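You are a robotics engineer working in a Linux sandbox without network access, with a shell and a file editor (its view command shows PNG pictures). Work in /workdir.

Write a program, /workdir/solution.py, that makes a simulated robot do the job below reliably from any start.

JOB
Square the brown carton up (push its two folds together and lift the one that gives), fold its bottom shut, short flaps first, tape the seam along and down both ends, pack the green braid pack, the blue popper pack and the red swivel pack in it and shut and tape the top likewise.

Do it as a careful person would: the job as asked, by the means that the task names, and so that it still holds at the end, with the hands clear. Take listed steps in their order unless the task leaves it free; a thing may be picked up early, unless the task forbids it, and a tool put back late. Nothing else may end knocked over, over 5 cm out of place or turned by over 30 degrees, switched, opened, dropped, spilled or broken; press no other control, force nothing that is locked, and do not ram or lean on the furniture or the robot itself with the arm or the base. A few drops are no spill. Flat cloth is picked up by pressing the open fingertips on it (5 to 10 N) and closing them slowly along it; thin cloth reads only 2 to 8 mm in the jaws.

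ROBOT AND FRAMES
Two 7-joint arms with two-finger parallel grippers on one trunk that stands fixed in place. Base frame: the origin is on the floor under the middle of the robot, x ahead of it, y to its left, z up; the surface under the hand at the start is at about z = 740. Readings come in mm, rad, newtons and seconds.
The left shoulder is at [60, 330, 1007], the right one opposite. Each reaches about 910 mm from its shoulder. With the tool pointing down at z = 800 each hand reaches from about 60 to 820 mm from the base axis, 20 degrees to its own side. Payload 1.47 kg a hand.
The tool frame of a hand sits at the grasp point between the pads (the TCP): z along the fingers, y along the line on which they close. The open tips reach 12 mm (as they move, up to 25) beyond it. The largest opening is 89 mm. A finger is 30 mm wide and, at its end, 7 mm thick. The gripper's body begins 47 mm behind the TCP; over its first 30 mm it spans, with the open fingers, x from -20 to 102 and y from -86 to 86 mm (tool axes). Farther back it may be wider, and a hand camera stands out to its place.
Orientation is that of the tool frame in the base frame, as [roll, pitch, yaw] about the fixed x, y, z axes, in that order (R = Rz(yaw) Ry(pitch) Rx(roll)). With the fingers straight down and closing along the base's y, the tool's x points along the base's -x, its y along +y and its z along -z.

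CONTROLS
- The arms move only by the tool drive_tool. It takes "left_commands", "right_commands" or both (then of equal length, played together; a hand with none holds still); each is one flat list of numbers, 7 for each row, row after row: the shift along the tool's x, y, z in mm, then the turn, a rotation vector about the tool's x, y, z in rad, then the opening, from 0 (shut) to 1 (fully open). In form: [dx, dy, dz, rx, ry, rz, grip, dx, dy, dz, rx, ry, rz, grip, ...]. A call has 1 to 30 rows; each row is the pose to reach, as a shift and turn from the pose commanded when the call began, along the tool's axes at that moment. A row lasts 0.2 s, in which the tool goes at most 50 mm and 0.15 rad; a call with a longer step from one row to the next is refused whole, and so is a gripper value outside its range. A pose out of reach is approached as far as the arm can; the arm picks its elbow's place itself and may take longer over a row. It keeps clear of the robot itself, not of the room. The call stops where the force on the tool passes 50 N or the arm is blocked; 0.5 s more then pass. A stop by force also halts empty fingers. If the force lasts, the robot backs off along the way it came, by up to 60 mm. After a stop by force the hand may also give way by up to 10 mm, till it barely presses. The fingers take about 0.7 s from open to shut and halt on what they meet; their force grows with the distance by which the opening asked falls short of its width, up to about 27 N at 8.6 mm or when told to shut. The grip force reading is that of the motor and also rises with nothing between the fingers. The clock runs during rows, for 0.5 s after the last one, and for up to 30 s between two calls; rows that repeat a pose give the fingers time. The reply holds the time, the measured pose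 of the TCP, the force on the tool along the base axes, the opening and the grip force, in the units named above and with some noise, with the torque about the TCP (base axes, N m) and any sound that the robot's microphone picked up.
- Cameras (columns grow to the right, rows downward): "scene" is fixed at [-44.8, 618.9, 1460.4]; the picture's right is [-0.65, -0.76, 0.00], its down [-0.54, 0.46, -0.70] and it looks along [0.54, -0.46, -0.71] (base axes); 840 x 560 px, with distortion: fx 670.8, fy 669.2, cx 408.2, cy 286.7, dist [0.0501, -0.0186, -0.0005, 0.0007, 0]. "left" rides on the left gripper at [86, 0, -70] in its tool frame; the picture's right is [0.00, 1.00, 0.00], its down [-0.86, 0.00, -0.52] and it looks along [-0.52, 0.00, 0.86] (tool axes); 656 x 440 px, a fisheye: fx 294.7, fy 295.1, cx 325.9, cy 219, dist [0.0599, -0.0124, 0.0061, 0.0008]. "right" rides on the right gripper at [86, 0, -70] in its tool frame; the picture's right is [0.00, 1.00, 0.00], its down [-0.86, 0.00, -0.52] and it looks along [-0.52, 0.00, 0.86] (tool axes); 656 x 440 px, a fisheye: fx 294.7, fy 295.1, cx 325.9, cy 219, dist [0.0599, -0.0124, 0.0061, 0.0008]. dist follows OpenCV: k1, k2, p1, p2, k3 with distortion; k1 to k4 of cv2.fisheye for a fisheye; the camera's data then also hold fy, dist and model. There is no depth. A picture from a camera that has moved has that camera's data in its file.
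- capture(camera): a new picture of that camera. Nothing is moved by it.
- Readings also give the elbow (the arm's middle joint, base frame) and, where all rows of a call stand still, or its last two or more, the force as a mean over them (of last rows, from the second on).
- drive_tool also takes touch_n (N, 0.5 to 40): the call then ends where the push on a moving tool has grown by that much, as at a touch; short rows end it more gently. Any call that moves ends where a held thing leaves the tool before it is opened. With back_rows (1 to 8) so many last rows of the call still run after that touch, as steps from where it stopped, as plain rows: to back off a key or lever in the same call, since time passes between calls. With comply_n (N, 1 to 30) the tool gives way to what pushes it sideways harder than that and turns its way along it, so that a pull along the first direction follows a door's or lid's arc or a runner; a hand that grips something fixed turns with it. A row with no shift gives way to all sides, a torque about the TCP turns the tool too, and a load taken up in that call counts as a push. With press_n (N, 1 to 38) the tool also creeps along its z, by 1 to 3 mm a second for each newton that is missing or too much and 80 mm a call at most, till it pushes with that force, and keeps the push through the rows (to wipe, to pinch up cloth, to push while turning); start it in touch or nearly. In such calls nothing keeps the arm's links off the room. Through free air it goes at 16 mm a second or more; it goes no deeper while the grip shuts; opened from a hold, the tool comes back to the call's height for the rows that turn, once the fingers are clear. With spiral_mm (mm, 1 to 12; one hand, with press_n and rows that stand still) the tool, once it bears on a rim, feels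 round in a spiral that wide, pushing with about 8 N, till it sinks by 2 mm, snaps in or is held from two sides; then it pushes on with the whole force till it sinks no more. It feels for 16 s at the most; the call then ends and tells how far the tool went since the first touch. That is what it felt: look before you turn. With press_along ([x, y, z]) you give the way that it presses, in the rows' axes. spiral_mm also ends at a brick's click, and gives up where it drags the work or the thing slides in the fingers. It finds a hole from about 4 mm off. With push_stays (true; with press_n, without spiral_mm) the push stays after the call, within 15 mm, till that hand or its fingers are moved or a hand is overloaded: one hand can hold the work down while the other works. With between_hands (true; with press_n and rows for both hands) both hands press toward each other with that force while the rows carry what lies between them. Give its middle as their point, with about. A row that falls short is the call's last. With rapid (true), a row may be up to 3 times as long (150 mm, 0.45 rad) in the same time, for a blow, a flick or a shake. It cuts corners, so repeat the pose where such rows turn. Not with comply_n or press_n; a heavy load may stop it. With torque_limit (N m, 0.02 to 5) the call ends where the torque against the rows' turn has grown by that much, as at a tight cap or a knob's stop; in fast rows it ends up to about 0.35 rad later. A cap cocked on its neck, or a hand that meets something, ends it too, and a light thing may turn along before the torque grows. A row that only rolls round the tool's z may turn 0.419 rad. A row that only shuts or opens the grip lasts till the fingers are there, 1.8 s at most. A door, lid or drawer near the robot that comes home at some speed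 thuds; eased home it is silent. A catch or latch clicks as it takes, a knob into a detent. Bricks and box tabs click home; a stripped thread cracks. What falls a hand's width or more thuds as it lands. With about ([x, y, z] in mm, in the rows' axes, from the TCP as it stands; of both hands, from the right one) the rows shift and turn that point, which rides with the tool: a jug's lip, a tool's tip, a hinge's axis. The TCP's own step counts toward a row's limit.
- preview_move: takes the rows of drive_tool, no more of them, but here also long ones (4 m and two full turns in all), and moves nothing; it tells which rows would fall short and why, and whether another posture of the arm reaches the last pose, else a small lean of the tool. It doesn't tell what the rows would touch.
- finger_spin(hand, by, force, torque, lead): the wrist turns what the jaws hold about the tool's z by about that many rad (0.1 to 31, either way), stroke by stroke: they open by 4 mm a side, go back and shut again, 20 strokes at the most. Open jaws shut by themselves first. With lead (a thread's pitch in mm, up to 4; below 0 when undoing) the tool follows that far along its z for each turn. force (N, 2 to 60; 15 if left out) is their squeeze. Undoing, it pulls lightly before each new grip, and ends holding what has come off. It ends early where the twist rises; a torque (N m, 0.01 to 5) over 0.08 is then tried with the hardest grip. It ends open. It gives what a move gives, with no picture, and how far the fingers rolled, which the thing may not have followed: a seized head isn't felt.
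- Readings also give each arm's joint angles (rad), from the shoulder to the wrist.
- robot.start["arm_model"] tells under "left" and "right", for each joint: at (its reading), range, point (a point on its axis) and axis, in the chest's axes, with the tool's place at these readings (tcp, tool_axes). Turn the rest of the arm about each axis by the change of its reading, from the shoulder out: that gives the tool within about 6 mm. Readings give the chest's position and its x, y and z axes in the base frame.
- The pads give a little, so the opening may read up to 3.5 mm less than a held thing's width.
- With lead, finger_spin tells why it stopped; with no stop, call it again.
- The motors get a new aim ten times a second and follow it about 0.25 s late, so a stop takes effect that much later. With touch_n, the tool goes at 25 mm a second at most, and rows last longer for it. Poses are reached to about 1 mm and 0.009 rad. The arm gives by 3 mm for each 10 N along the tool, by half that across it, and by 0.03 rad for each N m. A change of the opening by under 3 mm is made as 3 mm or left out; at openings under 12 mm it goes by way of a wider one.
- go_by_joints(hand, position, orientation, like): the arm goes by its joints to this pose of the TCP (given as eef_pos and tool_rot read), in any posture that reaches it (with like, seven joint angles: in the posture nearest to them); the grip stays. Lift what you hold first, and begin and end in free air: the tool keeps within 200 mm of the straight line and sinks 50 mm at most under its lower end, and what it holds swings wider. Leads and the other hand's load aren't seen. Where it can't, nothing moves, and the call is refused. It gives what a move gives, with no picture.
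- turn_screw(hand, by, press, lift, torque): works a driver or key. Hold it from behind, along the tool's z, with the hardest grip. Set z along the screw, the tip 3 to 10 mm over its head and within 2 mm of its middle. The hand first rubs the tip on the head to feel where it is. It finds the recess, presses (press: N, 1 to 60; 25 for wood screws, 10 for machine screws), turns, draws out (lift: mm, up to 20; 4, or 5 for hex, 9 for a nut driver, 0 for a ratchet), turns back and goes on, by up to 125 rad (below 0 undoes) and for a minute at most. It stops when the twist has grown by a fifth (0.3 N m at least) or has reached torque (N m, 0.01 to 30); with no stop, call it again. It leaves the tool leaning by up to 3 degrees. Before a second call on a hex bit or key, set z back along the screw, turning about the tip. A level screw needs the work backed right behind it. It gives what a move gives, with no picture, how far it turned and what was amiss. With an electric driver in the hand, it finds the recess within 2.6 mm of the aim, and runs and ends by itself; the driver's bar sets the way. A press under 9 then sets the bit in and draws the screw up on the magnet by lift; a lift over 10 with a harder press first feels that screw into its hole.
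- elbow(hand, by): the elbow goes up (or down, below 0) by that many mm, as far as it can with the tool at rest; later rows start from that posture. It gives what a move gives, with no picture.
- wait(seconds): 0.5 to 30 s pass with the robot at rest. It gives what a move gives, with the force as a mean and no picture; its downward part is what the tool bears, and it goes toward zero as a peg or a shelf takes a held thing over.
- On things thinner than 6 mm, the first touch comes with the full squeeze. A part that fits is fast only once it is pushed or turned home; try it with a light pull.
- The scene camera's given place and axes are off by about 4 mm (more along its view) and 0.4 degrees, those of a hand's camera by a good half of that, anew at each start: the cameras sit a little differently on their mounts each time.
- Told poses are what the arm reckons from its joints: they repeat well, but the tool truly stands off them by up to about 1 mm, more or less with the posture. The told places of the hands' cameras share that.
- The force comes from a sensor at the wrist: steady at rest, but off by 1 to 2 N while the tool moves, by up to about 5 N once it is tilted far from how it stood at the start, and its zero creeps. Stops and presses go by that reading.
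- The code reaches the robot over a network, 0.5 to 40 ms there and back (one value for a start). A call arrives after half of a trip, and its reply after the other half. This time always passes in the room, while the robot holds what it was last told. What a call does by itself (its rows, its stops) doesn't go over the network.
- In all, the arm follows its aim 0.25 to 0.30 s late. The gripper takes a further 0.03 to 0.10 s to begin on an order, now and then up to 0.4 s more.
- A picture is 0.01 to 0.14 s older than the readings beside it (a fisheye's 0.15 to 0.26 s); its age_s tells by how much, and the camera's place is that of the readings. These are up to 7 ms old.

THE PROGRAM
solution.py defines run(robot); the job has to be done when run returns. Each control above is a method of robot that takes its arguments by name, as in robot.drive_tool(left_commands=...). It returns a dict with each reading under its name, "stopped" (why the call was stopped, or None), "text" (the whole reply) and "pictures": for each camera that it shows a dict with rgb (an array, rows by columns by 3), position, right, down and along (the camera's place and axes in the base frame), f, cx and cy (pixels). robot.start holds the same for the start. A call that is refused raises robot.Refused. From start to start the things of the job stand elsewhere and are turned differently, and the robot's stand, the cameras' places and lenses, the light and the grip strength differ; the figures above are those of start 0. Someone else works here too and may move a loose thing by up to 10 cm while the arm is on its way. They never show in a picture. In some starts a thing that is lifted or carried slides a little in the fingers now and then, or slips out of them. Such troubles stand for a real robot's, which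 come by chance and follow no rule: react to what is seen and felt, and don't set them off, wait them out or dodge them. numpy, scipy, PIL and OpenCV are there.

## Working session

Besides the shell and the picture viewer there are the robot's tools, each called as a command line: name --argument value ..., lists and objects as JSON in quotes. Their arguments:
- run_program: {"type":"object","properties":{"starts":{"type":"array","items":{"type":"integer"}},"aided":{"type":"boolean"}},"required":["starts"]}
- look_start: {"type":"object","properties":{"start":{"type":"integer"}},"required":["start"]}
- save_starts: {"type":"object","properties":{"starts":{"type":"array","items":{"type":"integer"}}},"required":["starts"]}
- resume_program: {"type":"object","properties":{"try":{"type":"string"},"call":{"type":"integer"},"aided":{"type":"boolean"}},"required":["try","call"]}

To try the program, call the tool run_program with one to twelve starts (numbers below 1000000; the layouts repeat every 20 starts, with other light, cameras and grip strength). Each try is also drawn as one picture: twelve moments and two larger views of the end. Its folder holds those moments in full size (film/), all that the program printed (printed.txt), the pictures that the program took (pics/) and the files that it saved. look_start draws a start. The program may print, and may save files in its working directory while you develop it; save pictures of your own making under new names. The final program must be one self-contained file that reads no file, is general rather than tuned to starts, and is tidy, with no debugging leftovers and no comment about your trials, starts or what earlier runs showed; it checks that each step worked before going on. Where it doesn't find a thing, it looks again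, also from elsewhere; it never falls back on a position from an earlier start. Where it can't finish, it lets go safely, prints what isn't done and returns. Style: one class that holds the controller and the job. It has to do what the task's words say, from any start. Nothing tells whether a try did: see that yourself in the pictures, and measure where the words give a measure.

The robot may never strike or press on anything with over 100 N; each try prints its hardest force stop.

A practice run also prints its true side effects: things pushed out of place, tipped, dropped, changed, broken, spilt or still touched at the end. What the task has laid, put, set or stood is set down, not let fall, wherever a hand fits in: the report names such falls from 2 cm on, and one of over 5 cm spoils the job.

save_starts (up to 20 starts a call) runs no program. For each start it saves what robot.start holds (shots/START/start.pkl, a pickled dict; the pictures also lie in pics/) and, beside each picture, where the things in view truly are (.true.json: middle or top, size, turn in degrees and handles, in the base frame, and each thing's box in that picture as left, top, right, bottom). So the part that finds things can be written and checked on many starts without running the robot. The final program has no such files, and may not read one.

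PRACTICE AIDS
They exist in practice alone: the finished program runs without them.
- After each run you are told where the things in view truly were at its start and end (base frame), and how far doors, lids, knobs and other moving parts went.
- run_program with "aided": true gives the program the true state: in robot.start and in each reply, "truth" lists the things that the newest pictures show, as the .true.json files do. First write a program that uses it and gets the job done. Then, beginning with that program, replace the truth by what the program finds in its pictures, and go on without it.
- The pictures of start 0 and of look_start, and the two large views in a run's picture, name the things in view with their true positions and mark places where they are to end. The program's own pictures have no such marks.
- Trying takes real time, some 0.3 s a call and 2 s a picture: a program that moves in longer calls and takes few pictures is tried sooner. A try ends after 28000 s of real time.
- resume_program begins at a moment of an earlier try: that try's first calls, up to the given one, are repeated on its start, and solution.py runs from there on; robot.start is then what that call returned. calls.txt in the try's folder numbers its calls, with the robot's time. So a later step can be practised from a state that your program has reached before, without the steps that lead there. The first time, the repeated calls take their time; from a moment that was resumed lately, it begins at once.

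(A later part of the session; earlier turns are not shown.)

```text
truly, at the start (base frame, mm): brown carton middle [447.0, 178.0, 742.0], turned -91.0 degrees; green braid pack middle [384.0, -213.0, 769.0], turned 87.0 degrees; brown carton inside top [403.0, 179.0, 828.0], turned -91.0 degrees; blue popper pack middle [473.0, -218.0, 770.0], turned 87.0 degrees; red swivel pack middle [563.0, -223.0, 767.0], turned 87.0 degrees; brown carton left wall middle [448.0, 213.0, 749.0], turned to 2.0 degrees (shut 90.0, open 0.0); brown carton left bottom flap middle [358.0, 215.0, 749.0], turned to 0.0 degrees (shut 90.0, open 0.0); brown carton front bottom flap middle [354.0, 180.0, 742.0], turned to 0.0 degrees (shut 90.0, open 0.0); brown carton left top flap middle [538.0, 210.0, 749.0], turned to 0.0 degrees (shut 90.0, open 0.0); brown carton front top flap middle [541.0, 175.0, 742.0], turned to 0.0 degrees (shut 90.0, open 0.0); order board middle [473.0, -218.0, 747.0], turned 87.0 degrees; brown carton back wall middle [443.0, 8.0, 752.0], turned to 178.0 degrees (shut 90.0, open 0.0); brown carton back bottom flap middle [349.0, 10.0, 752.0], turned to 0.0 degrees (shut 90.0, open 0.0); carton leaflet middle [688.0, 110.0, 873.0], turned -88.0 degrees; brown carton back top flap middle [537.0, 5.0, 752.0], turned to 0.0 degrees (shut 90.0, open 0.0); red tape gun middle [442.0, 426.0, 769.0], turned 8.0 degrees
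truly, at the end (base frame, mm): brown carton middle [447.0, 178.0, 742.0], turned -91.0 degrees; green braid pack middle [384.0, -213.0, 769.0], turned 87.0 degrees; brown carton inside top [403.0, 179.0, 828.0], turned -91.0 degrees; blue popper pack middle [473.0, -218.0, 770.0], turned 87.0 degrees; red swivel pack middle [563.0, -223.0, 767.0], turned 87.0 degrees; red tape gun middle [442.0, 426.0, 769.0], turned 8.0 degrees
truly, parts that move: brown carton left wall turns from 90 (shut) to 0 (open) degrees: 2 at the start, 2 to 2 on the way, 2 at the end; brown carton left bottom flap turns from 90 (shut) to 0 (open) degrees: 0 at the start, 0 to 0 on the way, 0 at the end; brown carton front bottom flap turns from 90 (shut) to 0 (open) degrees: 0 at the start, 0 to 0 on the way, 0 at the end; brown carton left top flap turns from 90 (shut) to 0 (open) degrees: 0 at the start, 0 to 0 on the way, 0 at the end; brown carton front top flap turns from 90 (shut) to 0 (open) degrees: 0 at the start, 0 to 0 on the way, 0 at the end; brown carton back wall turns from 90 (shut) to 0 (open) degrees: 178 at the start, 178 to 178 on the way, 178 at the end; brown carton back bottom flap turns from 90 (shut) to 0 (open) degrees: 0 at the start, 0 to 0 on the way, 0 at the end; brown carton back top flap turns from 90 (shut) to 0 (open) degrees: 0 at the start, 0 to 0 on the way, 0 at the end

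start 24: the program ran to its end; ended at 1339 s after 820 calls; force stops 0; side effects: none; picture: runs/050_start24/film.png
truly, at the start (base frame, mm): green braid pack middle [557.0, -231.0, 769.0], turned -52.0 degrees; brown carton inside top [455.0, 149.0, 828.0], turned -84.0 degrees; blue popper pack middle [486.0, -286.0, 770.0], turned -52.0 degrees; red swivel pack middle [416.0, -342.0, 767.0], turned -52.0 degrees; brown carton left bottom flap middle [406.0, 179.0, 749.0], turned to 0.0 degrees (shut 90.0, open 0.0); brown carton left wall middle [496.0, 189.0, 749.0], turned to 2.0 degrees (shut 90.0, open 0.0); order board middle [486.0, -287.0, 747.0], turned -52.0 degrees; brown carton front bottom flap middle [406.0, 144.0, 742.0], turned to 0.0 degrees (shut 90.0, open 0.0); brown carton right bottom flap middle [432.0, -60.0, 745.0], turned to -0.0 degrees (shut 90.0, open 0.0); brown carton left top flap middle [585.0, 198.0, 749.0], turned to 0.0 degrees (shut 90.0, open 0.0); brown carton back bottom flap middle [424.0, -25.0, 752.0], turned to 0.0 degrees (shut 90.0, open 0.0); brown carton front top flap middle [593.0, 164.0, 742.0], turned to 0.0 degrees (shut 90.0, open 0.0); brown carton back wall middle [518.0, -15.0, 752.0], turned to 178.0 degrees (shut 90.0, open 0.0); red tape gun middle [490.0, 453.0, 769.0], turned 13.0 degrees; carton leaflet middle [760.0, 130.0, 873.0], turned -89.0 degrees; brown carton back top flap middle [611.0, -5.0, 752.0], turned to 0.0 degrees (shut 90.0, open 0.0)
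truly, at the end (base frame, mm): brown carton middle [525.0, 50.0, 792.0], turned -120.0 degrees; red tape gun middle [491.0, 451.0, 769.0], turned 12.0 degrees; brown carton right top flap middle [410.0, 25.0, 839.0], turned to 90.0 degrees (shut 90.0, open 0.0); brown carton right wall middle [388.0, -12.0, 792.0], turned to 89.9 degrees (shut 90.0, open 0.0); brown carton back top flap middle [412.0, 115.0, 843.0], turned to 90.1 degrees (shut 90.0, open 0.0); brown carton left wall middle [511.0, 199.0, 792.0], turned to 89.9 degrees (shut 90.0, open 0.0); brown carton front top flap middle [488.0, 72.0, 843.0], turned to 90.3 degrees (shut 90.0, open 0.0); brown carton left top flap middle [489.0, 161.0, 839.0], turned to 90.0 degrees (shut 90.0, open 0.0); brown carton back wall middle [375.0, 137.0, 792.0], turned to 90.1 degrees (shut 90.0, open 0.0); order board middle [486.0, -287.0, 747.0], turned -52.0 degrees; carton leaflet middle [760.0, 130.0, 873.0], turned -89.0 degrees
truly, parts that move: brown carton left bottom flap turns from 90 (shut) to 0 (open) degrees: 0 at the start, 0 to 122.7 on the way, 89.7 at the end; brown carton left wall turns from 90 (shut) to 0 (open) degrees: 2 at the start, 2 to 134.9 on the way, 89.9 at the end; brown carton front bottom flap turns from 90 (shut) to 0 (open) degrees: 0 at the start, -3.3 to 90.3 on the way, 90 at the end; brown carton right bottom flap turns from 90 (shut) to 0 (open) degrees: -0 at the start, -0 to 122.3 on the way, 89.7 at the end; brown carton left top flap turns from 90 (shut) to 0 (open) degrees: 0 at the start, 0 to 122.4 on the way, 90 at the end; brown carton back bottom flap turns from 90 (shut) to 0 (open) degrees: 0 at the start, 0 to 90.3 on the way, 90 at the end; brown carton front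 top flap turns from 90 (shut) to 0 (open) degrees: 0 at the start, -1.4 to 90.3 on the way, 90.3 at the end; brown carton back wall turns from 90 (shut) to 0 (open) degrees: 178 at the start, 45.1 to 178 on the way, 90.1 at the end
moved green 32
FAILED packing the green pack call 446 no room beside the green pack
done

start 25: the program ran to its end; ended at 1647 s after 823 calls; force stops 0; side effects: none; picture: runs/050_start25/film.png
truly, at the start (base frame, mm): brown carton middle [492.0, 158.0, 742.0], turned -91.0 degrees; green braid pack middle [623.0, -430.0, 769.0], turned -157.0 degrees; brown carton inside top [447.0, 159.0, 828.0], turned -91.0 degrees; blue popper pack middle [588.0, -348.0, 770.0], turned -157.0 degrees; red swivel pack middle [553.0, -265.0, 767.0], turned -157.0 degrees; brown carton left bottom flap middle [403.0, 195.0, 749.0], turned to 0.0 degrees (shut 90.0, open 0.0); brown carton left wall middle [493.0, 193.0, 749.0], turned to 2.0 degrees (shut 90.0, open 0.0); brown carton front bottom flap middle [398.0, 160.0, 742.0], turned to 0.0 degrees (shut 90.0, open 0.0); brown carton left top flap middle [582.0, 191.0, 749.0], turned to 0.0 degrees (shut 90.0, open 0.0); brown carton front top flap middle [586.0, 156.0, 742.0], turned to 0.0 degrees (shut 90.0, open 0.0); brown carton back bottom flap middle [394.0, -10.0, 752.0], turned to 0.0 degrees (shut 90.0, open 0.0); brown carton back wall middle [488.0, -12.0, 752.0], turned to 178.0 degrees (shut 90.0, open 0.0); brown carton right bottom flap middle [397.0, -45.0, 745.0], turned to -0.0 degrees (shut 90.0, open 0.0); brown carton right wall middle [487.0, -47.0, 745.0], turned to 2.0 degrees (shut 90.0, open 0.0); brown carton back top flap middle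 [582.0, -14.0, 752.0], turned to 0.0 degrees (shut 90.0, open 0.0); order board middle [588.0, -348.0, 747.0], turned -157.0 degrees
truly, at the end (base frame, mm): brown carton middle [526.0, 52.0, 792.0], turned -120.0 degrees; red tape gun middle [518.0, 401.0, 769.0], turned 5.0 degrees; brown carton right top flap middle [411.0, 28.0, 839.0], turned to 90.0 degrees (shut 90.0, open 0.0); brown carton left wall middle [512.0, 201.0, 792.0], turned to 89.9 degrees (shut 90.0, open 0.0); brown carton left top flap middle [490.0, 164.0, 839.0], turned to 90.0 degrees (shut 90.0, open 0.0); brown carton right wall middle [389.0, -9.0, 792.0], turned to 89.9 degrees (shut 90.0, open 0.0); brown carton back top flap middle [413.0, 118.0, 843.0], turned to 90.1 degrees (shut 90.0, open 0.0); brown carton front top flap middle [488.0, 74.0, 843.0], turned to 90.3 degrees (shut 90.0, open 0.0); brown carton back wall middle [376.0, 140.0, 792.0], turned to 90.1 degrees (shut 90.0, open 0.0)
truly, parts that move: brown carton left bottom flap turns from 90 (shut) to 0 (open) degrees: 0 at the start, 0 to 122.3 on the way, 89.7 at the end; brown carton left wall turns from 90 (shut) to 0 (open) degrees: 2 at the start, 2 to 134.5 on the way, 89.9 at the end; brown carton front bottom flap turns from 90 (shut) to 0 (open) degrees: 0 at the start, -2.3 to 90.3 on the way, 90 at the end; brown carton left top flap turns from 90 (shut) to 0 (open) degrees: 0 at the start, 0 to 121.8 on the way, 90 at the end; brown carton front top flap turns from 90 (shut) to 0 (open) degrees: 0 at the start, -1.4 to 90.3 on the way, 90.3 at the end; brown carton back bottom flap turns from 90 (shut) to 0 (open) degrees: 0 at the start, 0 to 90.3 on the way, 90 at the end; brown carton back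 wall turns from 90 (shut) to 0 (open) degrees: 178 at the start, 45.5 to 178 on the way, 90.1 at the end; brown carton right bottom flap turns from 90 (shut) to 0 (open) degrees: -0 at the start, -0 to 122 on the way, 89.7 at the end
FAILED folding the bottom call 205 the flaps spring back too far
done

start 26: the program ran to its end; ended at 1268 s after 759 calls; force stops 0; side effects: none; picture: runs/050_start26/film.png
truly, at the start (base frame, mm): brown carton middle [444.0, 245.0, 742.0], turned -86.0 degrees; green braid pack middle [473.0, -303.0, 769.0], turned -174.0 degrees; brown carton inside top [399.0, 243.0, 828.0], turned -86.0 degrees; blue popper pack middle [464.0, -214.0, 770.0], turned -174.0 degrees; red swivel pack middle [455.0, -124.0, 767.0], turned -174.0 degrees; brown carton right wall middle [456.0, 41.0, 745.0], turned to 2.0 degrees (shut 90.0, open 0.0); order board middle [464.0, -214.0, 747.0], turned -174.0 degrees; brown carton back wall middle [454.0, 76.0, 752.0], turned to 178.0 degrees (shut 90.0, open 0.0); brown carton back top flap middle [548.0, 82.0, 752.0], turned to 0.0 degrees (shut 90.0, open 0.0); brown carton right bottom flap middle [367.0, 35.0, 745.0], turned to -0.0 degrees (shut 90.0, open 0.0); brown carton left wall middle [442.0, 280.0, 749.0], turned to 2.0 degrees (shut 90.0, open 0.0); brown carton left bottom flap middle [352.0, 275.0, 749.0], turned to 0.0 degrees (shut 90.0, open 0.0); brown carton front bottom flap middle [350.0, 240.0, 742.0], turned to 0.0 degrees (shut 90.0, open 0.0); brown carton back bottom flap middle [360.0, 70.0, 752.0], turned to 0.0 degrees (shut 90.0, open 0.0); brown carton left top flap middle [531.0, 286.0, 749.0], turned to 0.0 degrees (shut 90.0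, open 0.0); brown carton front top flap middle [537.0, 251.0, 742.0], turned to 0.0 degrees (shut 90.0, open 0.0)
truly, at the end (base frame, mm): brown carton middle [517.0, 59.0, 792.0], turned -120.0 degrees; red tape gun middle [471.0, 544.0, 769.0], turned 3.0 degrees; brown carton right top flap middle [402.0, 35.0, 839.0], turned to 90.0 degrees (shut 90.0, open 0.0); brown carton right wall middle [380.0, -3.0, 792.0], turned to 89.8 degrees (shut 90.0, open 0.0); brown carton back top flap middle [403.0, 124.0, 843.0], turned to 90.2 degrees (shut 90.0, open 0.0); brown carton front top flap middle [479.0, 81.0, 843.0], turned to 90.3 degrees (shut 90.0, open 0.0); brown carton back wall middle [366.0, 146.0, 792.0], turned to 90.2 degrees (shut 90.0, open 0.0); brown carton left top flap middle [481.0, 171.0, 839.0], turned to 90.0 degrees (shut 90.0, open 0.0); order board middle [464.0, -214.0, 747.0], turned -174.0 degrees; brown carton left wall middle [502.0, 208.0, 792.0], turned to 89.8 degrees (shut 90.0, open 0.0)
truly, parts that move: brown carton right wall turns from 90 (shut) to 0 (open) degrees: 2 at the start, 2 to 91.7 on the way, 89.8 at the end; brown carton back wall turns from 90 (shut) to 0 (open) degrees: 178 at the start, 45 to 178 on the way, 90.2 at the end; brown carton back top flap turns from 90 (shut) to 0 (open) degrees: 0 at the start, -1.7 to 90.3 on the way, 90.2 at the end; brown carton right bottom flap turns from 90 (shut) to 0 (open) degrees: -0 at the start, -0 to 122.1 on the way, 89.7 at the end; brown carton left wall turns from 90 (shut) to 0 (open) degrees: 2 at the start, 2 to 135 on the way, 89.8 at the end; brown carton left bottom flap turns from 90 (shut) to 0 (open) degrees: 0 at the start, 0 to 122.3 on the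 way, 89.7 at the end; brown carton front bottom flap turns from 90 (shut) to 0 (open) degrees: 0 at the start, -2.6 to 90.3 on the way, 90 at the end; brown carton back bottom flap turns from 90 (shut) to 0 (open) degrees: 0 at the start, 0 to 90.3 on the way, 90 at the end
done

start 27: the program ran to its end; ended at 1010 s after 555 calls; force stops 0; side effects: none; picture: runs/050_start27/film.png
truly, at the start (base frame, mm): brown carton middle [431.0, 239.0, 742.0], turned -91.0 degrees; green braid pack middle [631.0, -211.0, 769.0], turned -106.0 degrees; brown carton inside top [386.0, 240.0, 828.0], turned -91.0 degrees; blue popper pack middle [545.0, -187.0, 770.0], turned -106.0 degrees; red swivel pack middle [458.0, -162.0, 767.0], turned -106.0 degrees; order board middle [545.0, -187.0, 747.0], turned -106.0 degrees; brown carton back wall middle [429.0, 69.0, 752.0], turned to 178.0 degrees (shut 90.0, open 0.0); brown carton back top flap middle [522.0, 68.0, 752.0], turned to 0.0 degrees (shut 90.0, open 0.0); brown carton right bottom flap middle [338.0, 35.0, 745.0], turned to -0.0 degrees (shut 90.0, open 0.0); brown carton back bottom flap middle [335.0, 70.0, 752.0], turned to 0.0 degrees (shut 90.0, open 0.0); brown carton left wall middle [432.0, 274.0, 749.0], turned to 2.0 degrees (shut 90.0, open 0.0); brown carton left bottom flap middle [342.0, 275.0, 749.0], turned to 0.0 degrees (shut 90.0, open 0.0); brown carton front bottom flap middle [337.0, 240.0, 742.0], turned to 0.0 degrees (shut 90.0, open 0.0); brown carton left top flap middle [521.0, 273.0, 749.0], turned to 0.0 degrees (shut 90.0, open 0.0); brown carton front top flap middle [525.0, 238.0, 742.0], turned to 0.0 degrees (shut 90.0, open 0.0); red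 tape gun middle [464.0, 526.0, 769.0], turned 17.0 degrees
truly, at the end (base frame, mm): brown carton middle [344.0, 141.0, 876.0], turned -120.0 degrees; green braid pack middle [631.0, -211.0, 769.0], turned -106.0 degrees; blue popper pack middle [545.0, -187.0, 770.0], turned -106.0 degrees; red swivel pack middle [458.0, -162.0, 767.0], turned -106.0 degrees; brown carton front bottom flap middle [374.0, 124.0, 953.0], turned to 52.9 degrees (shut 90.0, open 0.0); brown carton left bottom flap middle [459.0, 166.0, 925.0], turned to 87.5 degrees (shut 90.0, open 0.0); brown carton right bottom flap middle [380.0, 29.0, 925.0], turned to 87.5 degrees (shut 90.0, open 0.0); brown carton back bottom flap middle [465.0, 72.0, 953.0], turned to 53.0 degrees (shut 90.0, open 0.0); brown carton left wall middle [480.0, 203.0, 876.0], turned to 89.9 degrees (shut 90.0, open 0.0); red tape gun middle [294.0, 274.0, 767.0], turned 46.0 degrees; brown carton front top flap middle [344.0, 141.0, 783.0], turned to 0.3 degrees (shut 90.0, open 0.0); brown carton right wall middle [359.0, -8.0, 876.0], turned to 89.9 degrees (shut 90.0, open 0.0); brown carton back wall middle [495.0, 54.0, 876.0], turned to 90.1 degrees (shut 90.0, open 0.0); brown carton left top flap middle [480.0, 203.0, 787.0], turned to 0.0 degrees (shut 90.0, open 0.0); brown carton right top flap middle [359.0, -8.0, 787.0], turned to -0.0 degrees (shut 90.0, open 0.0); brown carton back top flap middle [494.0, 55.0, 783.0], turned to 1.3 degrees (shut 90.0, open 0.0)
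truly, parts that move: brown carton back wall turns from 90 (shut) to 0 (open) degrees: 178 at the start, 45 to 178 on the way, 90.1 at the end; brown carton back top flap turns from 90 (shut) to 0 (open) degrees: 0 at the start, 0 to 3.2 on the way, 1.3 at the end; brown carton right bottom flap turns from 90 (shut) to 0 (open) degrees: -0 at the start, -0 to 123.9 on the way, 87.5 at the end; brown carton back bottom flap turns from 90 (shut) to 0 (open) degrees: 0 at the start, 0 to 90.3 on the way, 53 at the end; brown carton left wall turns from 90 (shut) to 0 (open) degrees: 2 at the start, 2 to 135 on the way, 89.9 at the end; brown carton left bottom flap turns from 90 (shut) to 0 (open) degrees: 0 at the start, 0 to 123.5 on the way, 87.5 at the end; brown carton front bottom flap turns from 90 (shut) to 0 (open) degrees: 0 at the start, -2.5 to 90.3 on the way, 52.9 at the end; brown carton left top flap turns from 90 (shut) to 0 (open) degrees: 0 at the start, 0 to 0 on the way, 0 at the end
FAILED taping the bottom call 247 a move was stopped: stopped in row 16 (left hand): the held thing left the tool; the comma
moved gun 22
moved gun 22
moved gun 21
moved gun 21
moved gun 21
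moved gun 21
moved gun 21
FAILED taping the bottom call 306 a thing is not where it was seen
moved gun 22
moved gun 22
moved gun 21
moved gun 21
moved gun 20
moved gun 21
moved gun 20
FAILED taping the bottom call 367 a thing is not where it was seen
moved gun 21
moved gun 22
moved gun 21
moved gun 22
moved gun 21
moved gun 22
moved gun 20
FAILED taping the bottom call 429 a thing is not where it was seen
moved gun 21
moved gun 21
moved gun 22
moved gun 22
moved gun 20
moved gun 20
moved gun 22
FAILED taping the bottom call 491 a thing is not where it was seen
moved gun 21
moved gun 21
moved gun 21
moved gun 22
moved gun 20
moved gun 20
moved gun 21
FAILED taping the bottom call 552 a thing is not where it was seen
GAVE UP taping the bottom

start 28: the program ran to its end; ended at 1498 s after 752 calls; force stops 0; side effects: none; picture: runs/050_start28/film.png
truly, at the start (base frame, mm): brown carton middle [465.0, 285.0, 742.0], turned -90.0 degrees; green braid pack middle [418.0, -270.0, 769.0], turned 148.0 degrees; brown carton inside top [420.0, 285.0, 828.0], turned -90.0 degrees; blue popper pack middle [466.0, -194.0, 770.0], turned 148.0 degrees; red swivel pack middle [514.0, -118.0, 767.0], turned 148.0 degrees; brown carton left wall middle [465.0, 320.0, 749.0], turned to 2.0 degrees (shut 90.0, open 0.0); red tape gun middle [475.0, 550.0, 769.0], turned 10.0 degrees; brown carton left top flap middle [555.0, 320.0, 749.0], turned to 0.0 degrees (shut 90.0, open 0.0); order board middle [466.0, -194.0, 747.0], turned 148.0 degrees; brown carton left bottom flap middle [375.0, 320.0, 749.0], turned to 0.0 degrees (shut 90.0, open 0.0); brown carton back bottom flap middle [371.0, 115.0, 752.0], turned to 0.0 degrees (shut 90.0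, open 0.0); brown carton back wall middle [465.0, 115.0, 752.0], turned to 178.0 degrees (shut 90.0, open 0.0); brown carton front top flap middle [559.0, 285.0, 742.0], turned to 0.0 degrees (shut 90.0, open 0.0); brown carton front bottom flap middle [371.0, 285.0, 742.0], turned to 0.0 degrees (shut 90.0, open 0.0); brown carton back top flap middle [559.0, 115.0, 752.0], turned to 0.0 degrees (shut 90.0, open 0.0); carton leaflet middle [755.0, 200.0, 873.0], turned -90.0 degrees
truly, at the end (base frame, mm): brown carton middle [526.0, 95.0, 792.0], turned -120.0 degrees; red tape gun middle [476.0, 549.0, 769.0], turned 10.0 degrees; brown carton right top flap middle [411.0, 70.0, 839.0], turned to 90.0 degrees (shut 90.0, open 0.0); brown carton right wall middle [389.0, 33.0, 792.0], turned to 89.8 degrees (shut 90.0, open 0.0); brown carton back top flap middle [413.0, 160.0, 843.0], turned to 90.1 degrees (shut 90.0, open 0.0); brown carton front top flap middle [488.0, 116.0, 843.0], turned to 90.3 degrees (shut 90.0, open 0.0); brown carton back wall middle [375.0, 182.0, 792.0], turned to 90.2 degrees (shut 90.0, open 0.0); brown carton left wall middle [512.0, 244.0, 792.0], turned to 89.8 degrees (shut 90.0, open 0.0); brown carton left top flap middle [490.0, 206.0, 839.0], turned to 90.0 degrees (shut 90.0, open 0.0); order board middle [466.0, -194.0, 747.0], turned 148.0 degrees
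truly, parts that move: brown carton left wall turns from 90 (shut) to 0 (open) degrees: 2 at the start, 2 to 134.8 on the way, 89.8 at the end; brown carton left top flap turns from 90 (shut) to 0 (open) degrees: 0 at the start, 0 to 122.2 on the way, 90 at the end; brown carton left bottom flap turns from 90 (shut) to 0 (open) degrees: 0 at the start, 0 to 122.7 on the way, 89.7 at the end; brown carton back bottom flap turns from 90 (shut) to 0 (open) degrees: 0 at the start, 0 to 90.3 on the way, 90 at the end; brown carton back wall turns from 90 (shut) to 0 (open) degrees: 178 at the start, 45.2 to 178 on the way, 90.2 at the end; brown carton front top flap turns from 90 (shut) to 0 (open) degrees: 0 at the start, -1.4 to 90.3 on the way, 90.3 at the end; brown carton front bottom flap turns from 90 (shut) to 0 (open) degrees: 0 at the start, -2.4 to 90.3 on the way, 90 at the end; brown carton back top flap turns from 90 (shut) to 0 (open) degrees: 0 at the start, -1.7 to 90.3 on the way, 90.1 at the end
done

start 30: the program ran to its end; ended at 1551 s after 820 calls; force stops 0; side effects: none; picture: runs/050_start30/film.png
truly, at the start (base frame, mm): brown carton middle [482.0, 137.0, 742.0], turned -116.0 degrees; green braid pack middle [522.0, -296.0, 769.0], turned -91.0 degrees; brown carton inside top [442.0, 157.0, 828.0], turned -116.0 degrees; blue popper pack middle [432.0, -294.0, 770.0], turned -91.0 degrees; red swivel pack middle [342.0, -292.0, 767.0], turned -91.0 degrees; brown carton left bottom flap middle [417.0, 208.0, 749.0], turned to 0.0 degrees (shut 90.0, open 0.0); brown carton left wall middle [498.0, 168.0, 749.0], turned to 2.0 degrees (shut 90.0, open 0.0); brown carton front bottom flap middle [398.0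, 178.0, 742.0], turned to 0.0 degrees (shut 90.0, open 0.0); order board middle [432.0, -294.0, 747.0], turned -91.0 degrees; brown carton left top flap middle [579.0, 129.0, 749.0], turned to 0.0 degrees (shut 90.0, open 0.0); brown carton front top flap middle [567.0, 95.0, 742.0], turned to 0.0 degrees (shut 90.0, open 0.0); brown carton back wall middle [407.0, -16.0, 752.0], turned to 178.0 degrees (shut 90.0, open 0.0); brown carton back bottom flap middle [323.0, 26.0, 752.0], turned to 0.0 degrees (shut 90.0, open 0.0); brown carton right top flap middle [473.0, -87.0, 745.0], turned to -0.0 degrees (shut 90.0, open 0.0); brown carton back top flap middle [492.0, -57.0, 752.0], turned to 0.0 degrees (shut 90.0, open 0.0); brown carton right wall middle [392.0, -47.0, 745.0], turned to 2.0 degrees (shut 90.0, open 0.0)
truly, at the end (base frame, mm): brown carton middle [509.0, 42.0, 792.0], turned -120.0 degrees; blue popper pack middle [433.0, 95.0, 759.0], turned 151.0 degrees; red tape gun middle [504.0, 461.0, 769.0], turned -10.0 degrees; brown carton right top flap middle [394.0, 17.0, 839.0], turned to 90.0 degrees (shut 90.0, open 0.0); brown carton right wall middle [373.0, -21.0, 792.0], turned to 89.3 degrees (shut 90.0, open 0.0); brown carton back top flap middle [396.0, 106.0, 843.0], turned to 90.2 degrees (shut 90.0, open 0.0); brown carton front top flap middle [472.0, 64.0, 843.0], turned to 90.3 degrees (shut 90.0, open 0.0); brown carton left wall middle [495.0, 190.0, 792.0], turned to 89.3 degrees (shut 90.0, open 0.0); brown carton back wall middle [358.0, 128.0, 792.0], turned to 90.7 degrees (shut 90.0, open 0.0); brown carton left top flap middle [474.0, 153.0, 839.0], turned to 90.0 degrees (shut 90.0, open 0.0); order board middle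 [432.0, -294.0, 747.0], turned -91.0 degrees
truly, parts that move: brown carton left bottom flap turns from 90 (shut) to 0 (open) degrees: 0 at the start, 0 to 122.2 on the way, 89.7 at the end; brown carton left wall turns from 90 (shut) to 0 (open) degrees: 2 at the start, 2 to 134.4 on the way, 89.3 at the end; brown carton front bottom flap turns from 90 (shut) to 0 (open) degrees: 0 at the start, -3 to 90.3 on the way, 90 at the end; brown carton left top flap turns from 90 (shut) to 0 (open) degrees: 0 at the start, 0 to 124.4 on the way, 90 at the end; brown carton front top flap turns from 90 (shut) to 0 (open) degrees: 0 at the start, -1.4 to 90.3 on the way, 90.3 at the end; brown carton back wall turns from 90 (shut) to 0 (open) degrees: 178 at the start, 45.6 to 178 on the way, 90.7 at the end; brown carton back bottom flap turns from 90 (shut) to 0 (open) degrees: 0 at the start, -1.5 to 90.3 on the way, 90 at the end; brown carton right top flap turns from 90 (shut) to 0 (open) degrees: -0 at the start, -0 to 122.3 on the way, 90 at the end
done

start 31: the program did not end by itself; ended at 53 s after 48 calls; force stops 0; side effects: none; picture: runs/050_start31/film.png
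truly, at the start (base frame, mm): brown carton middle [570.0, 332.0, 742.0], turned -86.0 degrees; green braid pack middle [615.0, -22.0, 769.0], turned -8.0 degrees; brown carton inside top [526.0, 329.0, 828.0], turned -86.0 degrees; blue popper pack middle [602.0, -111.0, 770.0], turned -8.0 degrees; red swivel pack middle [589.0, -200.0, 767.0], turned -8.0 degrees; order board middle [602.0, -111.0, 747.0], turned -8.0 degrees; brown carton right bottom flap middle [496.0, 121.0, 745.0], turned to -0.0 degrees (shut 90.0, open 0.0); brown carton back bottom flap middle [489.0, 156.0, 752.0], turned to 0.0 degrees (shut 90.0, open 0.0); brown carton back wall middle [583.0, 163.0, 752.0], turned to 178.0 degrees (shut 90.0, open 0.0); brown carton left bottom flap middle [478.0, 360.0, 749.0], turned to 0.0 degrees (shut 90.0, open 0.0); brown carton front bottom flap middle [477.0, 325.0, 742.0], turned to 0.0 degrees (shut 90.0, open 0.0); brown carton left wall middle [568.0, 367.0, 749.0], turned to 2.0 degrees (shut 90.0, open 0.0); brown carton back top flap middle [676.0, 170.0, 752.0], turned to 0.0 degrees (shut 90.0, open 0.0); red tape gun middle [579.0, 575.0, 769.0], turned 0.0 degrees; brown carton left top flap middle [657.0, 374.0, 749.0], turned to 0.0 degrees (shut 90.0, open 0.0); brown carton front top flap middle [664.0, 339.0, 742.0], turned to 0.0 degrees (shut 90.0, open 0.0)
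truly, at the end (base frame, mm): brown carton middle [570.0, 332.0, 742.0], turned -86.0 degrees; green braid pack middle [615.0, -22.0, 769.0], turned -8.0 degrees; brown carton inside top [526.0, 329.0, 828.0], turned -86.0 degrees; blue popper pack middle [602.0, -111.0, 770.0], turned -8.0 degrees; red swivel pack middle [589.0, -200.0, 767.0], turned -8.0 degrees
truly, parts that move: brown carton right bottom flap turns from 90 (shut) to 0 (open) degrees: -0 at the start, -0 to -0 on the way, -0 at the end; brown carton back bottom flap turns from 90 (shut) to 0 (open) degrees: 0 at the start, 0 to 0 on the way, 0 at the end; brown carton back wall turns from 90 (shut) to 0 (open) degrees: 178 at the start, 178 to 178 on the way, 178 at the end; brown carton left bottom flap turns from 90 (shut) to 0 (open) degrees: 0 at the start, 0 to 0 on the way, 0 at the end; brown carton front bottom flap turns from 90 (shut) to 0 (open) degrees: 0 at the start, 0 to 0 on the way, 0 at the end; brown carton left wall turns from 90 (shut) to 0 (open) degrees: 2 at the start, 2 to 2 on the way, 2 at the end; brown carton back top flap turns from 90 (shut) to 0 (open) degrees: 0 at the start, 0 to 0 on the way, 0 at the end; brown carton left top flap turns from 90 (shut) to 0 (open) degrees: 0 at the start, 0 to 0 on the way, 0 at the end

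start 32: the program ran to its end; ended at 1429 s after 758 calls; force stops 0; side effects: none; picture: runs/050_start32/film.png
truly, at the start (base frame, mm): brown carton middle [417.0, 215.0, 742.0], turned -94.0 degrees; green braid pack middle [507.0, -273.0, 769.0], turned -114.0 degrees; brown carton inside top [372.0, 218.0, 828.0], turned -94.0 degrees; blue popper pack middle [425.0, -236.0, 770.0], turned -114.0 degrees; red swivel pack middle [343.0, -199.0, 767.0], turned -114.0 degrees; order board middle [425.0, -236.0, 747.0], turned -114.0 degrees; brown carton left wall middle [419.0, 250.0, 749.0], turned to 2.0 degrees (shut 90.0, open 0.0); brown carton left bottom flap middle [329.0, 256.0, 749.0], turned to 0.0 degrees (shut 90.0, open 0.0); brown carton front bottom flap middle [323.0, 222.0, 742.0], turned to 0.0 degrees (shut 90.0, open 0.0); brown carton left top flap middle [509.0, 245.0, 749.0], turned to 0.0 degrees (shut 90.0, open 0.0); brown carton right wall middle [403.0, 11.0, 745.0], turned to 2.0 degrees (shut 90.0, open 0.0); brown carton front top flap middle [510.0, 209.0, 742.0], turned to 0.0 degrees (shut 90.0, open 0.0); brown carton back wall middle [406.0, 46.0, 752.0], turned to 178.0 degrees (shut 90.0, open 0.0); brown carton back top flap middle [499.0, 40.0, 752.0], turned to 0.0 degrees (shut 90.0, open 0.0); brown carton right bottom flap middle [314.0, 17.0, 745.0], turned to -0.0 degrees (shut 90.0, open 0.0); brown carton back bottom flap middle [312.0, 52.0, 752.0], turned to 0.0 degrees (shut 90.0, open 0.0)
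truly, at the end (base frame, mm): brown carton middle [480.0, 57.0, 792.0], turned -120.0 degrees; red tape gun middle [425.0, 499.0, 769.0], turned 10.0 degrees; brown carton right top flap middle [365.0, 33.0, 839.0], turned to 90.0 degrees (shut 90.0, open 0.0); brown carton right wall middle [343.0, -4.0, 792.0], turned to 89.9 degrees (shut 90.0, open 0.0); brown carton back top flap middle [367.0, 123.0, 843.0], turned to 90.1 degrees (shut 90.0, open 0.0); brown carton front top flap middle [442.0, 79.0, 843.0], turned to 90.3 degrees (shut 90.0, open 0.0); brown carton back wall middle [329.0, 144.0, 792.0], turned to 90.1 degrees (shut 90.0, open 0.0); brown carton left wall middle [466.0, 206.0, 792.0], turned to 89.9 degrees (shut 90.0, open 0.0); brown carton left top flap middle [444.0, 169.0, 839.0], turned to 90.0 degrees (shut 90.0, open 0.0); order board middle [425.0, -236.0, 747.0], turned -114.0 degrees
truly, parts that move: brown carton left wall turns from 90 (shut) to 0 (open) degrees: 2 at the start, 2 to 134.2 on the way, 89.9 at the end; brown carton left bottom flap turns from 90 (shut) to 0 (open) degrees: 0 at the start, 0 to 121.9 on the way, 89.7 at the end; brown carton front bottom flap turns from 90 (shut) to 0 (open) degrees: 0 at the start, -2.8 to 90.3 on the way, 90 at the end; brown carton left top flap turns from 90 (shut) to 0 (open) degrees: 0 at the start, 0 to 122.2 on the way, 90 at the end; brown carton right wall turns from 90 (shut) to 0 (open) degrees: 2 at the start, 2 to 90.3 on the way, 89.9 at the end; brown carton front top flap turns from 90 (shut) to 0 (open) degrees: 0 at the start, -1.4 to 90.3 on the way, 90.3 at the end; brown carton back wall turns from 90 (shut) to 0 (open) degrees: 178 at the start, 45.8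 to 178 on the way, 90.1 at the end; brown carton back top flap turns from 90 (shut) to 0 (open) degrees: 0 at the start, -2.2 to 90.3 on the way, 90.1 at the end
done
```

```bash
cd /workdir/runs; for s in 23 31; do echo "## $s"; tail -n 12 050_start$s/printed.txt | cut -c1-200; tail -n 5 050_start$s/log.txt | cut -c1-220; tail -n 2 050_start$s/calls.txt; done; /workdir/dev/sm 50 "FAILED|VISBAD|COST [4-9]|COST [0-9][0-9]|NOROUTE|SWINGFAIL|not found" 150 | cut -c1-150 | head -n 90
```

```text
## 23
   seek carton 0 [448, 94, 740] -2 sup 0.208 err 2.6 0.5 0.0 -0.6
   seek tape gun 0 [444, 426, 769] 7 sup 0.334 err 1.6 0.1 0.0 -0.6
   seek green pack 0 [384, -213, 754] -92 sup 0.349 err -0.1 0.5 0.0 0.7
   seek blue pack 0 [473, -218, 754] 87 sup 0.370 err -0.3 -0.4 0.0 -0.1
   seek red pack 0 [563, -222, 754] 87 sup 0.340 err 0.6 -0.3 0.0 -0.3
25 31.6 s drive_tool
26 32.0 s capture
## 31
   seek carton 0 [578, 249, 740] 4 sup 0.226 err 2.2 1.6 0.0 -0.2
   seek tape gun 0 [580, 573, 769] -0 sup 0.320 err 1.3 -1.8 0.0 -0.2
   seek green pack 0 [614, -22, 754] -7 sup 0.294 err -1.4 0.2 0.0 0.7
   seek blue pack 0 [602, -110, 754] -8 sup 0.333 err 0.3 0.8 0.0 0.2
   seek red pack 0 [588, -198, 754] -8 sup 0.364 err -1.5 1.3 0.0 0.1
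47 52.5 s drive_tool
48 52.9 s capture
#### 050_start20
   seek tape gun 0 [500, 596, 769] 17 sup 0.288 VISBAD err 1.3 -4.8 0.0 0.9
#### 050_start21
   seek board 0 [583, -275, 740] 54 sup 0.176 VISBAD err 5.3 0.6 0.0 0.3
   SWINGFAIL left [-44, -3, 13, 115, -96, -20, 110]
   SWINGFAIL left [-44, -3, 13, 115, -96, -20, 110]
   SWINGFAIL left [-44, -3, 13, 115, -96, -20, 110]
   SWINGFAIL left [-44, -3, 13, 115, -96, -20, 110]
   SWINGFAIL left [-44, -3, 13, 115, -96, -20, 110]
   SWINGFAIL left [-44, -3, 13, 115, -96, -20, 110]
#### 050_start22
   seek carton 0 [490, 159, 740] 1 sup 0.246 VISBAD err 5.8 1.3 0.0 0.3
   seek carton 0 [489, 141, 740] 2 sup 0.152 VISBAD err 2.4 5.2 0.0 -0.1
   SWINGFAIL left [-33, 5, 36, 86, -69, -27, 41]
#### 050_start23
#### 050_start24
FAILED packing the green pack no room beside the green pack
   SWINGFAIL left [-83, -30, 57, 106, -50, -7, 9]
   SWINGFAIL left [-60, 30, 95, 85, 119, -40, -17]
   SWINGFAIL left [-41, 14, 66, 97, 81, -26, -5]
#### 050_start25
   COST 8.2 right [-49, -33, 51, 142, 77, 61, 42]
FAILED folding the bottom the flaps spring back too far
   seek carton 0 [445, 93, 740] -32 sup 0.173 VISBAD err -3.0 -4.2 0.0 -1.9
   box [445, 93] -31.9 w90 [90, 90, 90, 90] sup 0.173 VISBAD err -3.0 -4.2 0.0 -1.9 
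   SWINGFAIL left [74, -26, -61, 111, 70, 23, 108]
   SWINGFAIL left [17, -24, 0, 137, -30, -22, 55]
#### 050_start26
#### 050_start27
FAILED taping the bottom a move was stopped: stopped in row 16 (left hand): the held thing left the tool; the commanded pose is now the measured one
   seek tape gun 5 [265, 296, 769] 47 sup 0.235 VISBAD err -4.1 36.3 2.0 0.6
   SWINGFAIL left [-6, -48, 9, 141, 66, 5, -8]
   seek tape gun 0 [269, 297, 769] 46 sup 0.225 VISBAD err -0.8 34.1 2.0 0.1
   seek tape gun 0 [254, 282, 769] 46 sup 0.139 VISBAD err -22.2 33.8 2.0 0.2
   seek tape gun 0 [269, 297, 769] 46 sup 0.273 VISBAD err -0.7 34.3 2.0 0.1
   seek tape gun 0 [269, 297, 769] 46 sup 0.226 VISBAD err -0.5 34.1 2.0 0.2
   seek tape gun 0 [255, 282, 769] 46 sup 0.142 VISBAD err -21.2 33.9 2.0 0.2
   seek tape gun 0 [269, 297, 769] 46 sup 0.272 VISBAD err -0.6 34.3 2.0 0.1
   seek tape gun 0 [269, 297, 769] 46 sup 0.220 VISBAD err -0.8 33.9 2.0 0.2
   seek tape gun 0 [255, 282, 769] 46 sup 0.144 VISBAD err -21.4 34.0 2.0 0.2
   seek tape gun 0 [269, 297, 769] 46 sup 0.267 VISBAD err -0.5 34.2 2.0 0.0
   seek tape gun 0 [269, 297, 769] 46 sup 0.221 VISBAD err -0.6 34.0 2.0 0.1
   seek tape gun 0 [255, 282, 769] 46 sup 0.139 VISBAD err -21.5 34.0 2.0 0.2
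FAILED taping the bottom a thing is not where it was seen
   seek tape gun 0 [269, 297, 769] 46 sup 0.240 VISBAD err -0.7 34.0 2.0 0.1
   seek tape gun 0 [255, 282, 769] 46 sup 0.143 VISBAD err -21.6 33.8 2.0 0.4
   seek tape gun 0 [269, 298, 769] 46 sup 0.273 VISBAD err -0.5 34.5 2.0 0.1
   seek tape gun 0 [269, 297, 769] 46 sup 0.223 VISBAD err -0.4 34.2 2.0 0.1
   seek tape gun 0 [255, 282, 769] 46 sup 0.140 VISBAD err -21.1 33.8 2.0 0.1
   seek tape gun 0 [269, 298, 769] 46 sup 0.273 VISBAD err -0.4 34.4 2.0 0.1
   seek tape gun 0 [269, 297, 769] 46 sup 0.224 VISBAD err -0.8 34.0 2.0 0.3
   seek tape gun 0 [255, 282, 769] 46 sup 0.146 VISBAD err -21.1 33.9 2.0 0.3
   seek tape gun 0 [269, 297, 769] 46 sup 0.264 VISBAD err -0.9 34.4 2.0 0.2
   seek tape gun 0 [269, 297, 769] 46 sup 0.219 VISBAD err -0.8 34.1 2.0 0.3
   seek tape gun 0 [256, 283, 769] 46 sup 0.142 VISBAD err -19.8 34.0 2.0 -0.0
FAILED taping the bottom a thing is not where it was seen
   seek tape gun 5 [265, 295, 769] 46 sup 0.231 VISBAD err -5.1 36.0 2.0 -0.0
   seek tape gun 0 [269, 297, 769] 46 sup 0.230 VISBAD err -0.6 34.2 2.0 0.2
   seek tape gun 0 [255, 282, 769] 46 sup 0.145 VISBAD err -21.8 33.8 2.0 0.1
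   seek tape gun 0 [269, 298, 769] 46 sup 0.271 VISBAD err -0.3 34.4 2.0 0.1
   seek tape gun 0 [269, 297, 769] 46 sup 0.215 VISBAD err -0.7 33.9 2.0 0.3
   seek tape gun 0 [255, 282, 769] 46 sup 0.147 VISBAD err -21.3 33.9 2.0 0.3
   seek tape gun 0 [269, 298, 769] 46 sup 0.258 VISBAD err -0.3 34.5 2.0 -0.0
   seek tape gun 0 [269, 297, 769] 46 sup 0.219 VISBAD err -0.8 33.9 2.0 0.2
   seek tape gun 0 [254, 282, 769] 47 sup 0.144 VISBAD err -21.5 34.5 2.0 0.5
   seek tape gun 0 [269, 297, 769] 46 sup 0.268 VISBAD err -0.6 34.4 2.0 0.1
   seek tape gun 0 [269, 297, 769] 46 sup 0.221 VISBAD err -0.6 34.0 2.0 0.3
   seek tape gun 0 [255, 282, 769] 46 sup 0.142 VISBAD err -21.0 33.8 2.0 0.3
FAILED taping the bottom a thing is not where it was seen
   seek tape gun 0 [269, 297, 769] 46 sup 0.231 VISBAD err -0.7 34.1 2.0 0.2
   seek tape gun 0 [255, 282, 769] 46 sup 0.141 VISBAD err -21.6 33.9 2.0 0.4
   seek tape gun 0 [269, 298, 769] 46 sup 0.277 VISBAD err -0.6 34.5 2.0 0.2
   seek tape gun 0 [269, 297, 769] 46 sup 0.226 VISBAD err -0.5 33.9 2.0 0.2
   seek tape gun 0 [255, 282, 769] 46 sup 0.140 VISBAD err -21.7 33.9 2.0 0.0
   seek tape gun 0 [269, 298, 769] 46 sup 0.273 VISBAD err -0.3 34.5 2.0 0.2
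   seek tape gun 0 [269, 297, 769] 46 sup 0.227 VISBAD err -0.7 34.2 2.0 0.2
   seek tape gun 0 [255, 282, 769] 46 sup 0.147 VISBAD err -21.0 33.8 2.0 0.2
   seek tape gun 0 [269, 297, 769] 46 sup 0.268 VISBAD err -0.6 34.3 2.0 0.1
   seek tape gun 0 [269, 297, 769] 46 sup 0.222 VISBAD err -0.7 34.2 2.0 0.0
   seek tape gun 0 [254, 282, 769] 46 sup 0.138 VISBAD err -22.1 34.0 2.0 0.2
FAILED taping the bottom a thing is not where it was seen
   seek tape gun 0 [269, 297, 769] 46 sup 0.237 VISBAD err -0.5 34.2 2.0 0.1
   seek tape gun 0 [255, 282, 769] 46 sup 0.139 VISBAD err -21.3 34.0 2.0 0.2
   seek tape gun 0 [269, 297, 769] 46 sup 0.274 VISBAD err -0.5 34.2 2.0 0.1
   seek tape gun 0 [269, 297, 769] 46 sup 0.224 VISBAD err -0.7 34.1 2.0 0.2
   seek tape gun 0 [255, 282, 769] 46 sup 0.145 VISBAD err -21.9 33.7 2.0 0.2
   seek tape gun 0 [269, 298, 769] 46 sup 0.267 VISBAD err -0.2 34.2 2.0 0.1
   seek tape gun 0 [269, 297, 769] 46 sup 0.225 VISBAD err -0.7 34.0 2.0 0.2
   seek tape gun 0 [255, 283, 769] 46 sup 0.140 VISBAD err -20.9 34.0 2.0 0.2
   seek tape gun 0 [269, 297, 769] 46 sup 0.270 VISBAD err -0.7 34.0 2.0 0.2
```

```bash
cd /workdir/runs; dmesg 2>/dev/null | grep -i -E "killed process|out of memory" | tail -n 3 | cut -c1-200; grep -B9 -A6 -m1 SWINGFAIL 050_start21/log.txt | cut -c1-170; echo; grep -E "watch|FAILED|^==" 050_start25/log.txt | sed -n 4,22p | cut -c1-170; echo; grep -n -B12 -m1 "FAILED" 050_start27/log.txt | cut -c1-210; ls 050_start27 | grep find_gun | head -n 8 | tr '\n' ' '; /workdir/dev/sm 50 "FAILED|VISBAD|COST [4-9]|COST [0-9][0-9]|NOROUTE|SWINGFAIL|not found" 150 | awk '/start28/{f=1} f' | head -n 30
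```

```text
626 1044s dr travel/travel:349 R[415, 39, 988] f[0.1, -0.2, -0.4] o58  
   seek carton 0 [449, 100, 740] -30 sup 0.126 err -1.7 -0.7 0.0 -0.1
   box [449, 100] -30.1 w90 [88, 88, 51, 51] sup 0.126 err -1.7 -0.7 0.0 -0.1 
628 1047s dr tack/hold_down:1262 R[413, 38, 935] f[-0.1, -0.1, -0.5] o58  
629 1050s dr tack/hold_down:1263 R[414, 40, 879] f[0.6, 0.6, 6.9] o59 <w90 89,89,81,81 [526, 57, 792] -30/90> 
630 1052s dr tack/hold_down:1264 R[414, 40, 868] f[-2.4, -1.6, 14.8] o61 <w90 90,90,90,90 [526, 57, 792] -30/90> 
   route left 0 2 [-47, -3, 13, 118, -135, -41, 109] [-41, -2, 19, 104, 57, 77, 128] 0.0s
   REFUSED go_by_joints it found no way there; nothing moved
   REFUSED go_by_joints it found no way there; nothing moved
   SWINGFAIL left [-44, -3, 13, 115, -96, -20, 110]
   route left 1 2 [-44, -3, 13, 115, -96, -20, 110] [-16, -2, -6, 104, 56, 76, 129] 0.0s
   REFUSED go_by_joints it found no way there; nothing moved
   REFUSED go_by_joints it found no way there; nothing moved
   SWINGFAIL left [-44, -3, 13, 115, -96, -20, 110]
   route left 2 2 [-44, -3, 13, 115, -96, -20, 110] [-75, -3, 51, 104, 58, 78, 128] 0.0s
   REFUSED go_by_joints it found no way there; nothing moved

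== 2 folding the bottom call 68
   watch [451, 94] -0.7 w90 [0, 0, 0, 0] sup 0.154 err -0.0 0.1 0.0 0.3 
   watch [449, 94] -1.4 w90 [72, 72, 0, 0] sup 0.172 err -0.5 -0.4 0.0 -0.4 
   watch [443, 96] 0.2 w90 [88, 88, 54, 9] sup 0.176 err -0.5 0.1 0.0 0.2 
   watch [445, 96] 0.4 w90 [88, 88, 54, 9] sup 0.177 err -1.0 0.8 0.0 0.4 
   watch [446, 95] 0.3 w90 [88, 88, 54, 9] sup 0.175 err -0.8 0.2 0.0 0.3 
FAILED folding the bottom the flaps spring back too far
   watch [447, 95] 0.4 w90 [88, 88, 54, 54] sup 0.174 err -1.2 -0.1 0.0 0.4 
== 3 taping the bottom call 247
   watch [449, 94] -29.6 w90 [88, 88, 54, 54] sup 0.164 err -1.2 -0.9 0.0 0.4 
   watch [450, 96] -31.4 w90 [88, 88, 54, 54] sup 0.133 err -0.7 1.1 0.0 -1.4 
   watch [449, 96] -30.0 w90 [90, 90, 90, 90] sup 0.121 err -0.6 0.1 0.0 0.0 
   watch [448, 96] -30.0 w90 [90, 90, 90, 90] sup 0.161 err -1.5 -0.7 0.0 0.0 
== 4 standing it upright call 401
   watch [451, 95] 0.7 w90 [90, 90, 90, 90] sup 0.166 err -1.7 0.2 0.0 -0.3 
   watch [448, 95] 0.5 w90  sup 0.180 err -2.6 1.0 0.0 0.5 
   watch [452, 95] 0.3 w90 [0, 0, 0, 0] sup 0.158 err -0.4 -1.0 0.0 0.3 
== 5 packing the green pack call 499
   watch [452, 95] 0.2 w90 [0, 0, 0, 0] sup 0.147 err -0.3 -0.5 0.0 0.2 

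184-   seek carton 0 [423, 103, 740] -30 sup 0.165 err 0.2 0.7 0.0 -0.3
185-   watch [423, 103] -30.3 w90 [88, 88, 54, 51] sup 0.165 err 0.2 0.7 0.0 -0.3 
186-   tape [-0.04, -0.01, -0.02] False
187-235 479s dr hold_down/set_grip:302 R[299, -58, 1144] f[-2.8, 0.9, -3.4] o58  
188-   route right 0 2 [34, -43, -2, 136, -147, -31, 140] [37, -18, 9, 129, 15, 40, 157] 0.0s
189-241 488s dr travel/travel:349 R[386, 41, 1072] f[-0.8, 0.7, -1.6] o58  
190-   seek carton 0 [421, 103, 740] -30 sup 0.151 err -0.9 -0.7 0.0 -0.2
191-   box [421, 103] -30.2 w90 [88, 88, 51, 51] sup 0.151 err -0.9 -0.7 0.0 -0.2 
192-243 491s dr tack/hold_down:1262 R[385, 40, 1019] f[-1.1, 1.0, -1.5] o58  
193-244 494s dr tack/hold_down:1263 R[386, 42, 963] f[-1.0, 0.7, 5.6] o58 <w90 89,89,82,82 [347, 146, 876] -30/90> 
194-245 496s dr tack/hold_down:1264 R[386, 41, 954] f[-4.2, -2.6, 14.1] o59 <w90 90,90,90,90 [347, 146, 876] -30/90> 
195-247 500s dr travel/travel:349 L[539, 396, 1181] f[0.2, -0.6, 0.6] o0 R[386, 41, 954] f[-4.2, -2.3, 14.3] o59  heard: thud | stopped in row 16 (left hand): the held thing left the tool; the commanded pose is
196:FAILED taping the bottom a move was stopped: stopped in row 16 (left hand): the held thing left the tool; the commanded pose is now the measured one
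p031_left_find_gun.pkl p032_left_find_gun.pkl p033_left_find_gun.pkl p038_left_find_gun.pkl p039_left_find_gun.pkl p047_left_find_gun.pkl p048_left_find_gun.pkl p049_left_find_gun.pkl #### 050_start28
   SWINGFAIL left [-57, -65, 32, 136, 35, 70, 1]
#### 050_start30
   seek carton 0 [436, 78, 740] 0 sup 0.150 VISBAD err -0.3 -5.6 0.0 0.3
   watch [436, 78] 0.3 w90  sup 0.150 VISBAD err -0.3 -5.6 0.0 0.3 
   seek carton 0 [440, 88, 740] -2 sup 0.114 VISBAD err 3.8 3.9 0.0 -2.7
   box [440, 88] -1.7 w90 [0, 0, 0, 0] sup 0.114 VISBAD err 3.8 3.9 0.0 -2.7 
   SWINGFAIL left [48, -16, -41, 99, 83, 30, 105]
   seek board 0 [426, -295, 740] -90 sup 0.172 VISBAD err 0.8 -5.7 0.0 0.6
   seek board 0 [425, -294, 740] -90 sup 0.135 VISBAD err 0.1 -6.7 0.0 0.8
   COST 7.5 right [-11, -39, 46, 140, 66, 64, 4]
   SWINGFAIL left [-80, -5, 45, 118, -98, -28, 101]
   SWINGFAIL left [-80, -5, 45, 118, -98, -28, 101]
   SWINGFAIL left [-80, -5, 45, 118, -98, -28, 101]
   SWINGFAIL left [-80, -5, 45, 118, -98, -28, 101]
#### 050_start31
   SWINGFAIL left [-56, -65, 32, 136, 35, 69, 1]
#### 050_start32
   SWINGFAIL left [44, -16, -39, 98, 82, 33, 104]
   COST 4.1 left [-63, -46, 30, 154, 62, 86, 25]
```

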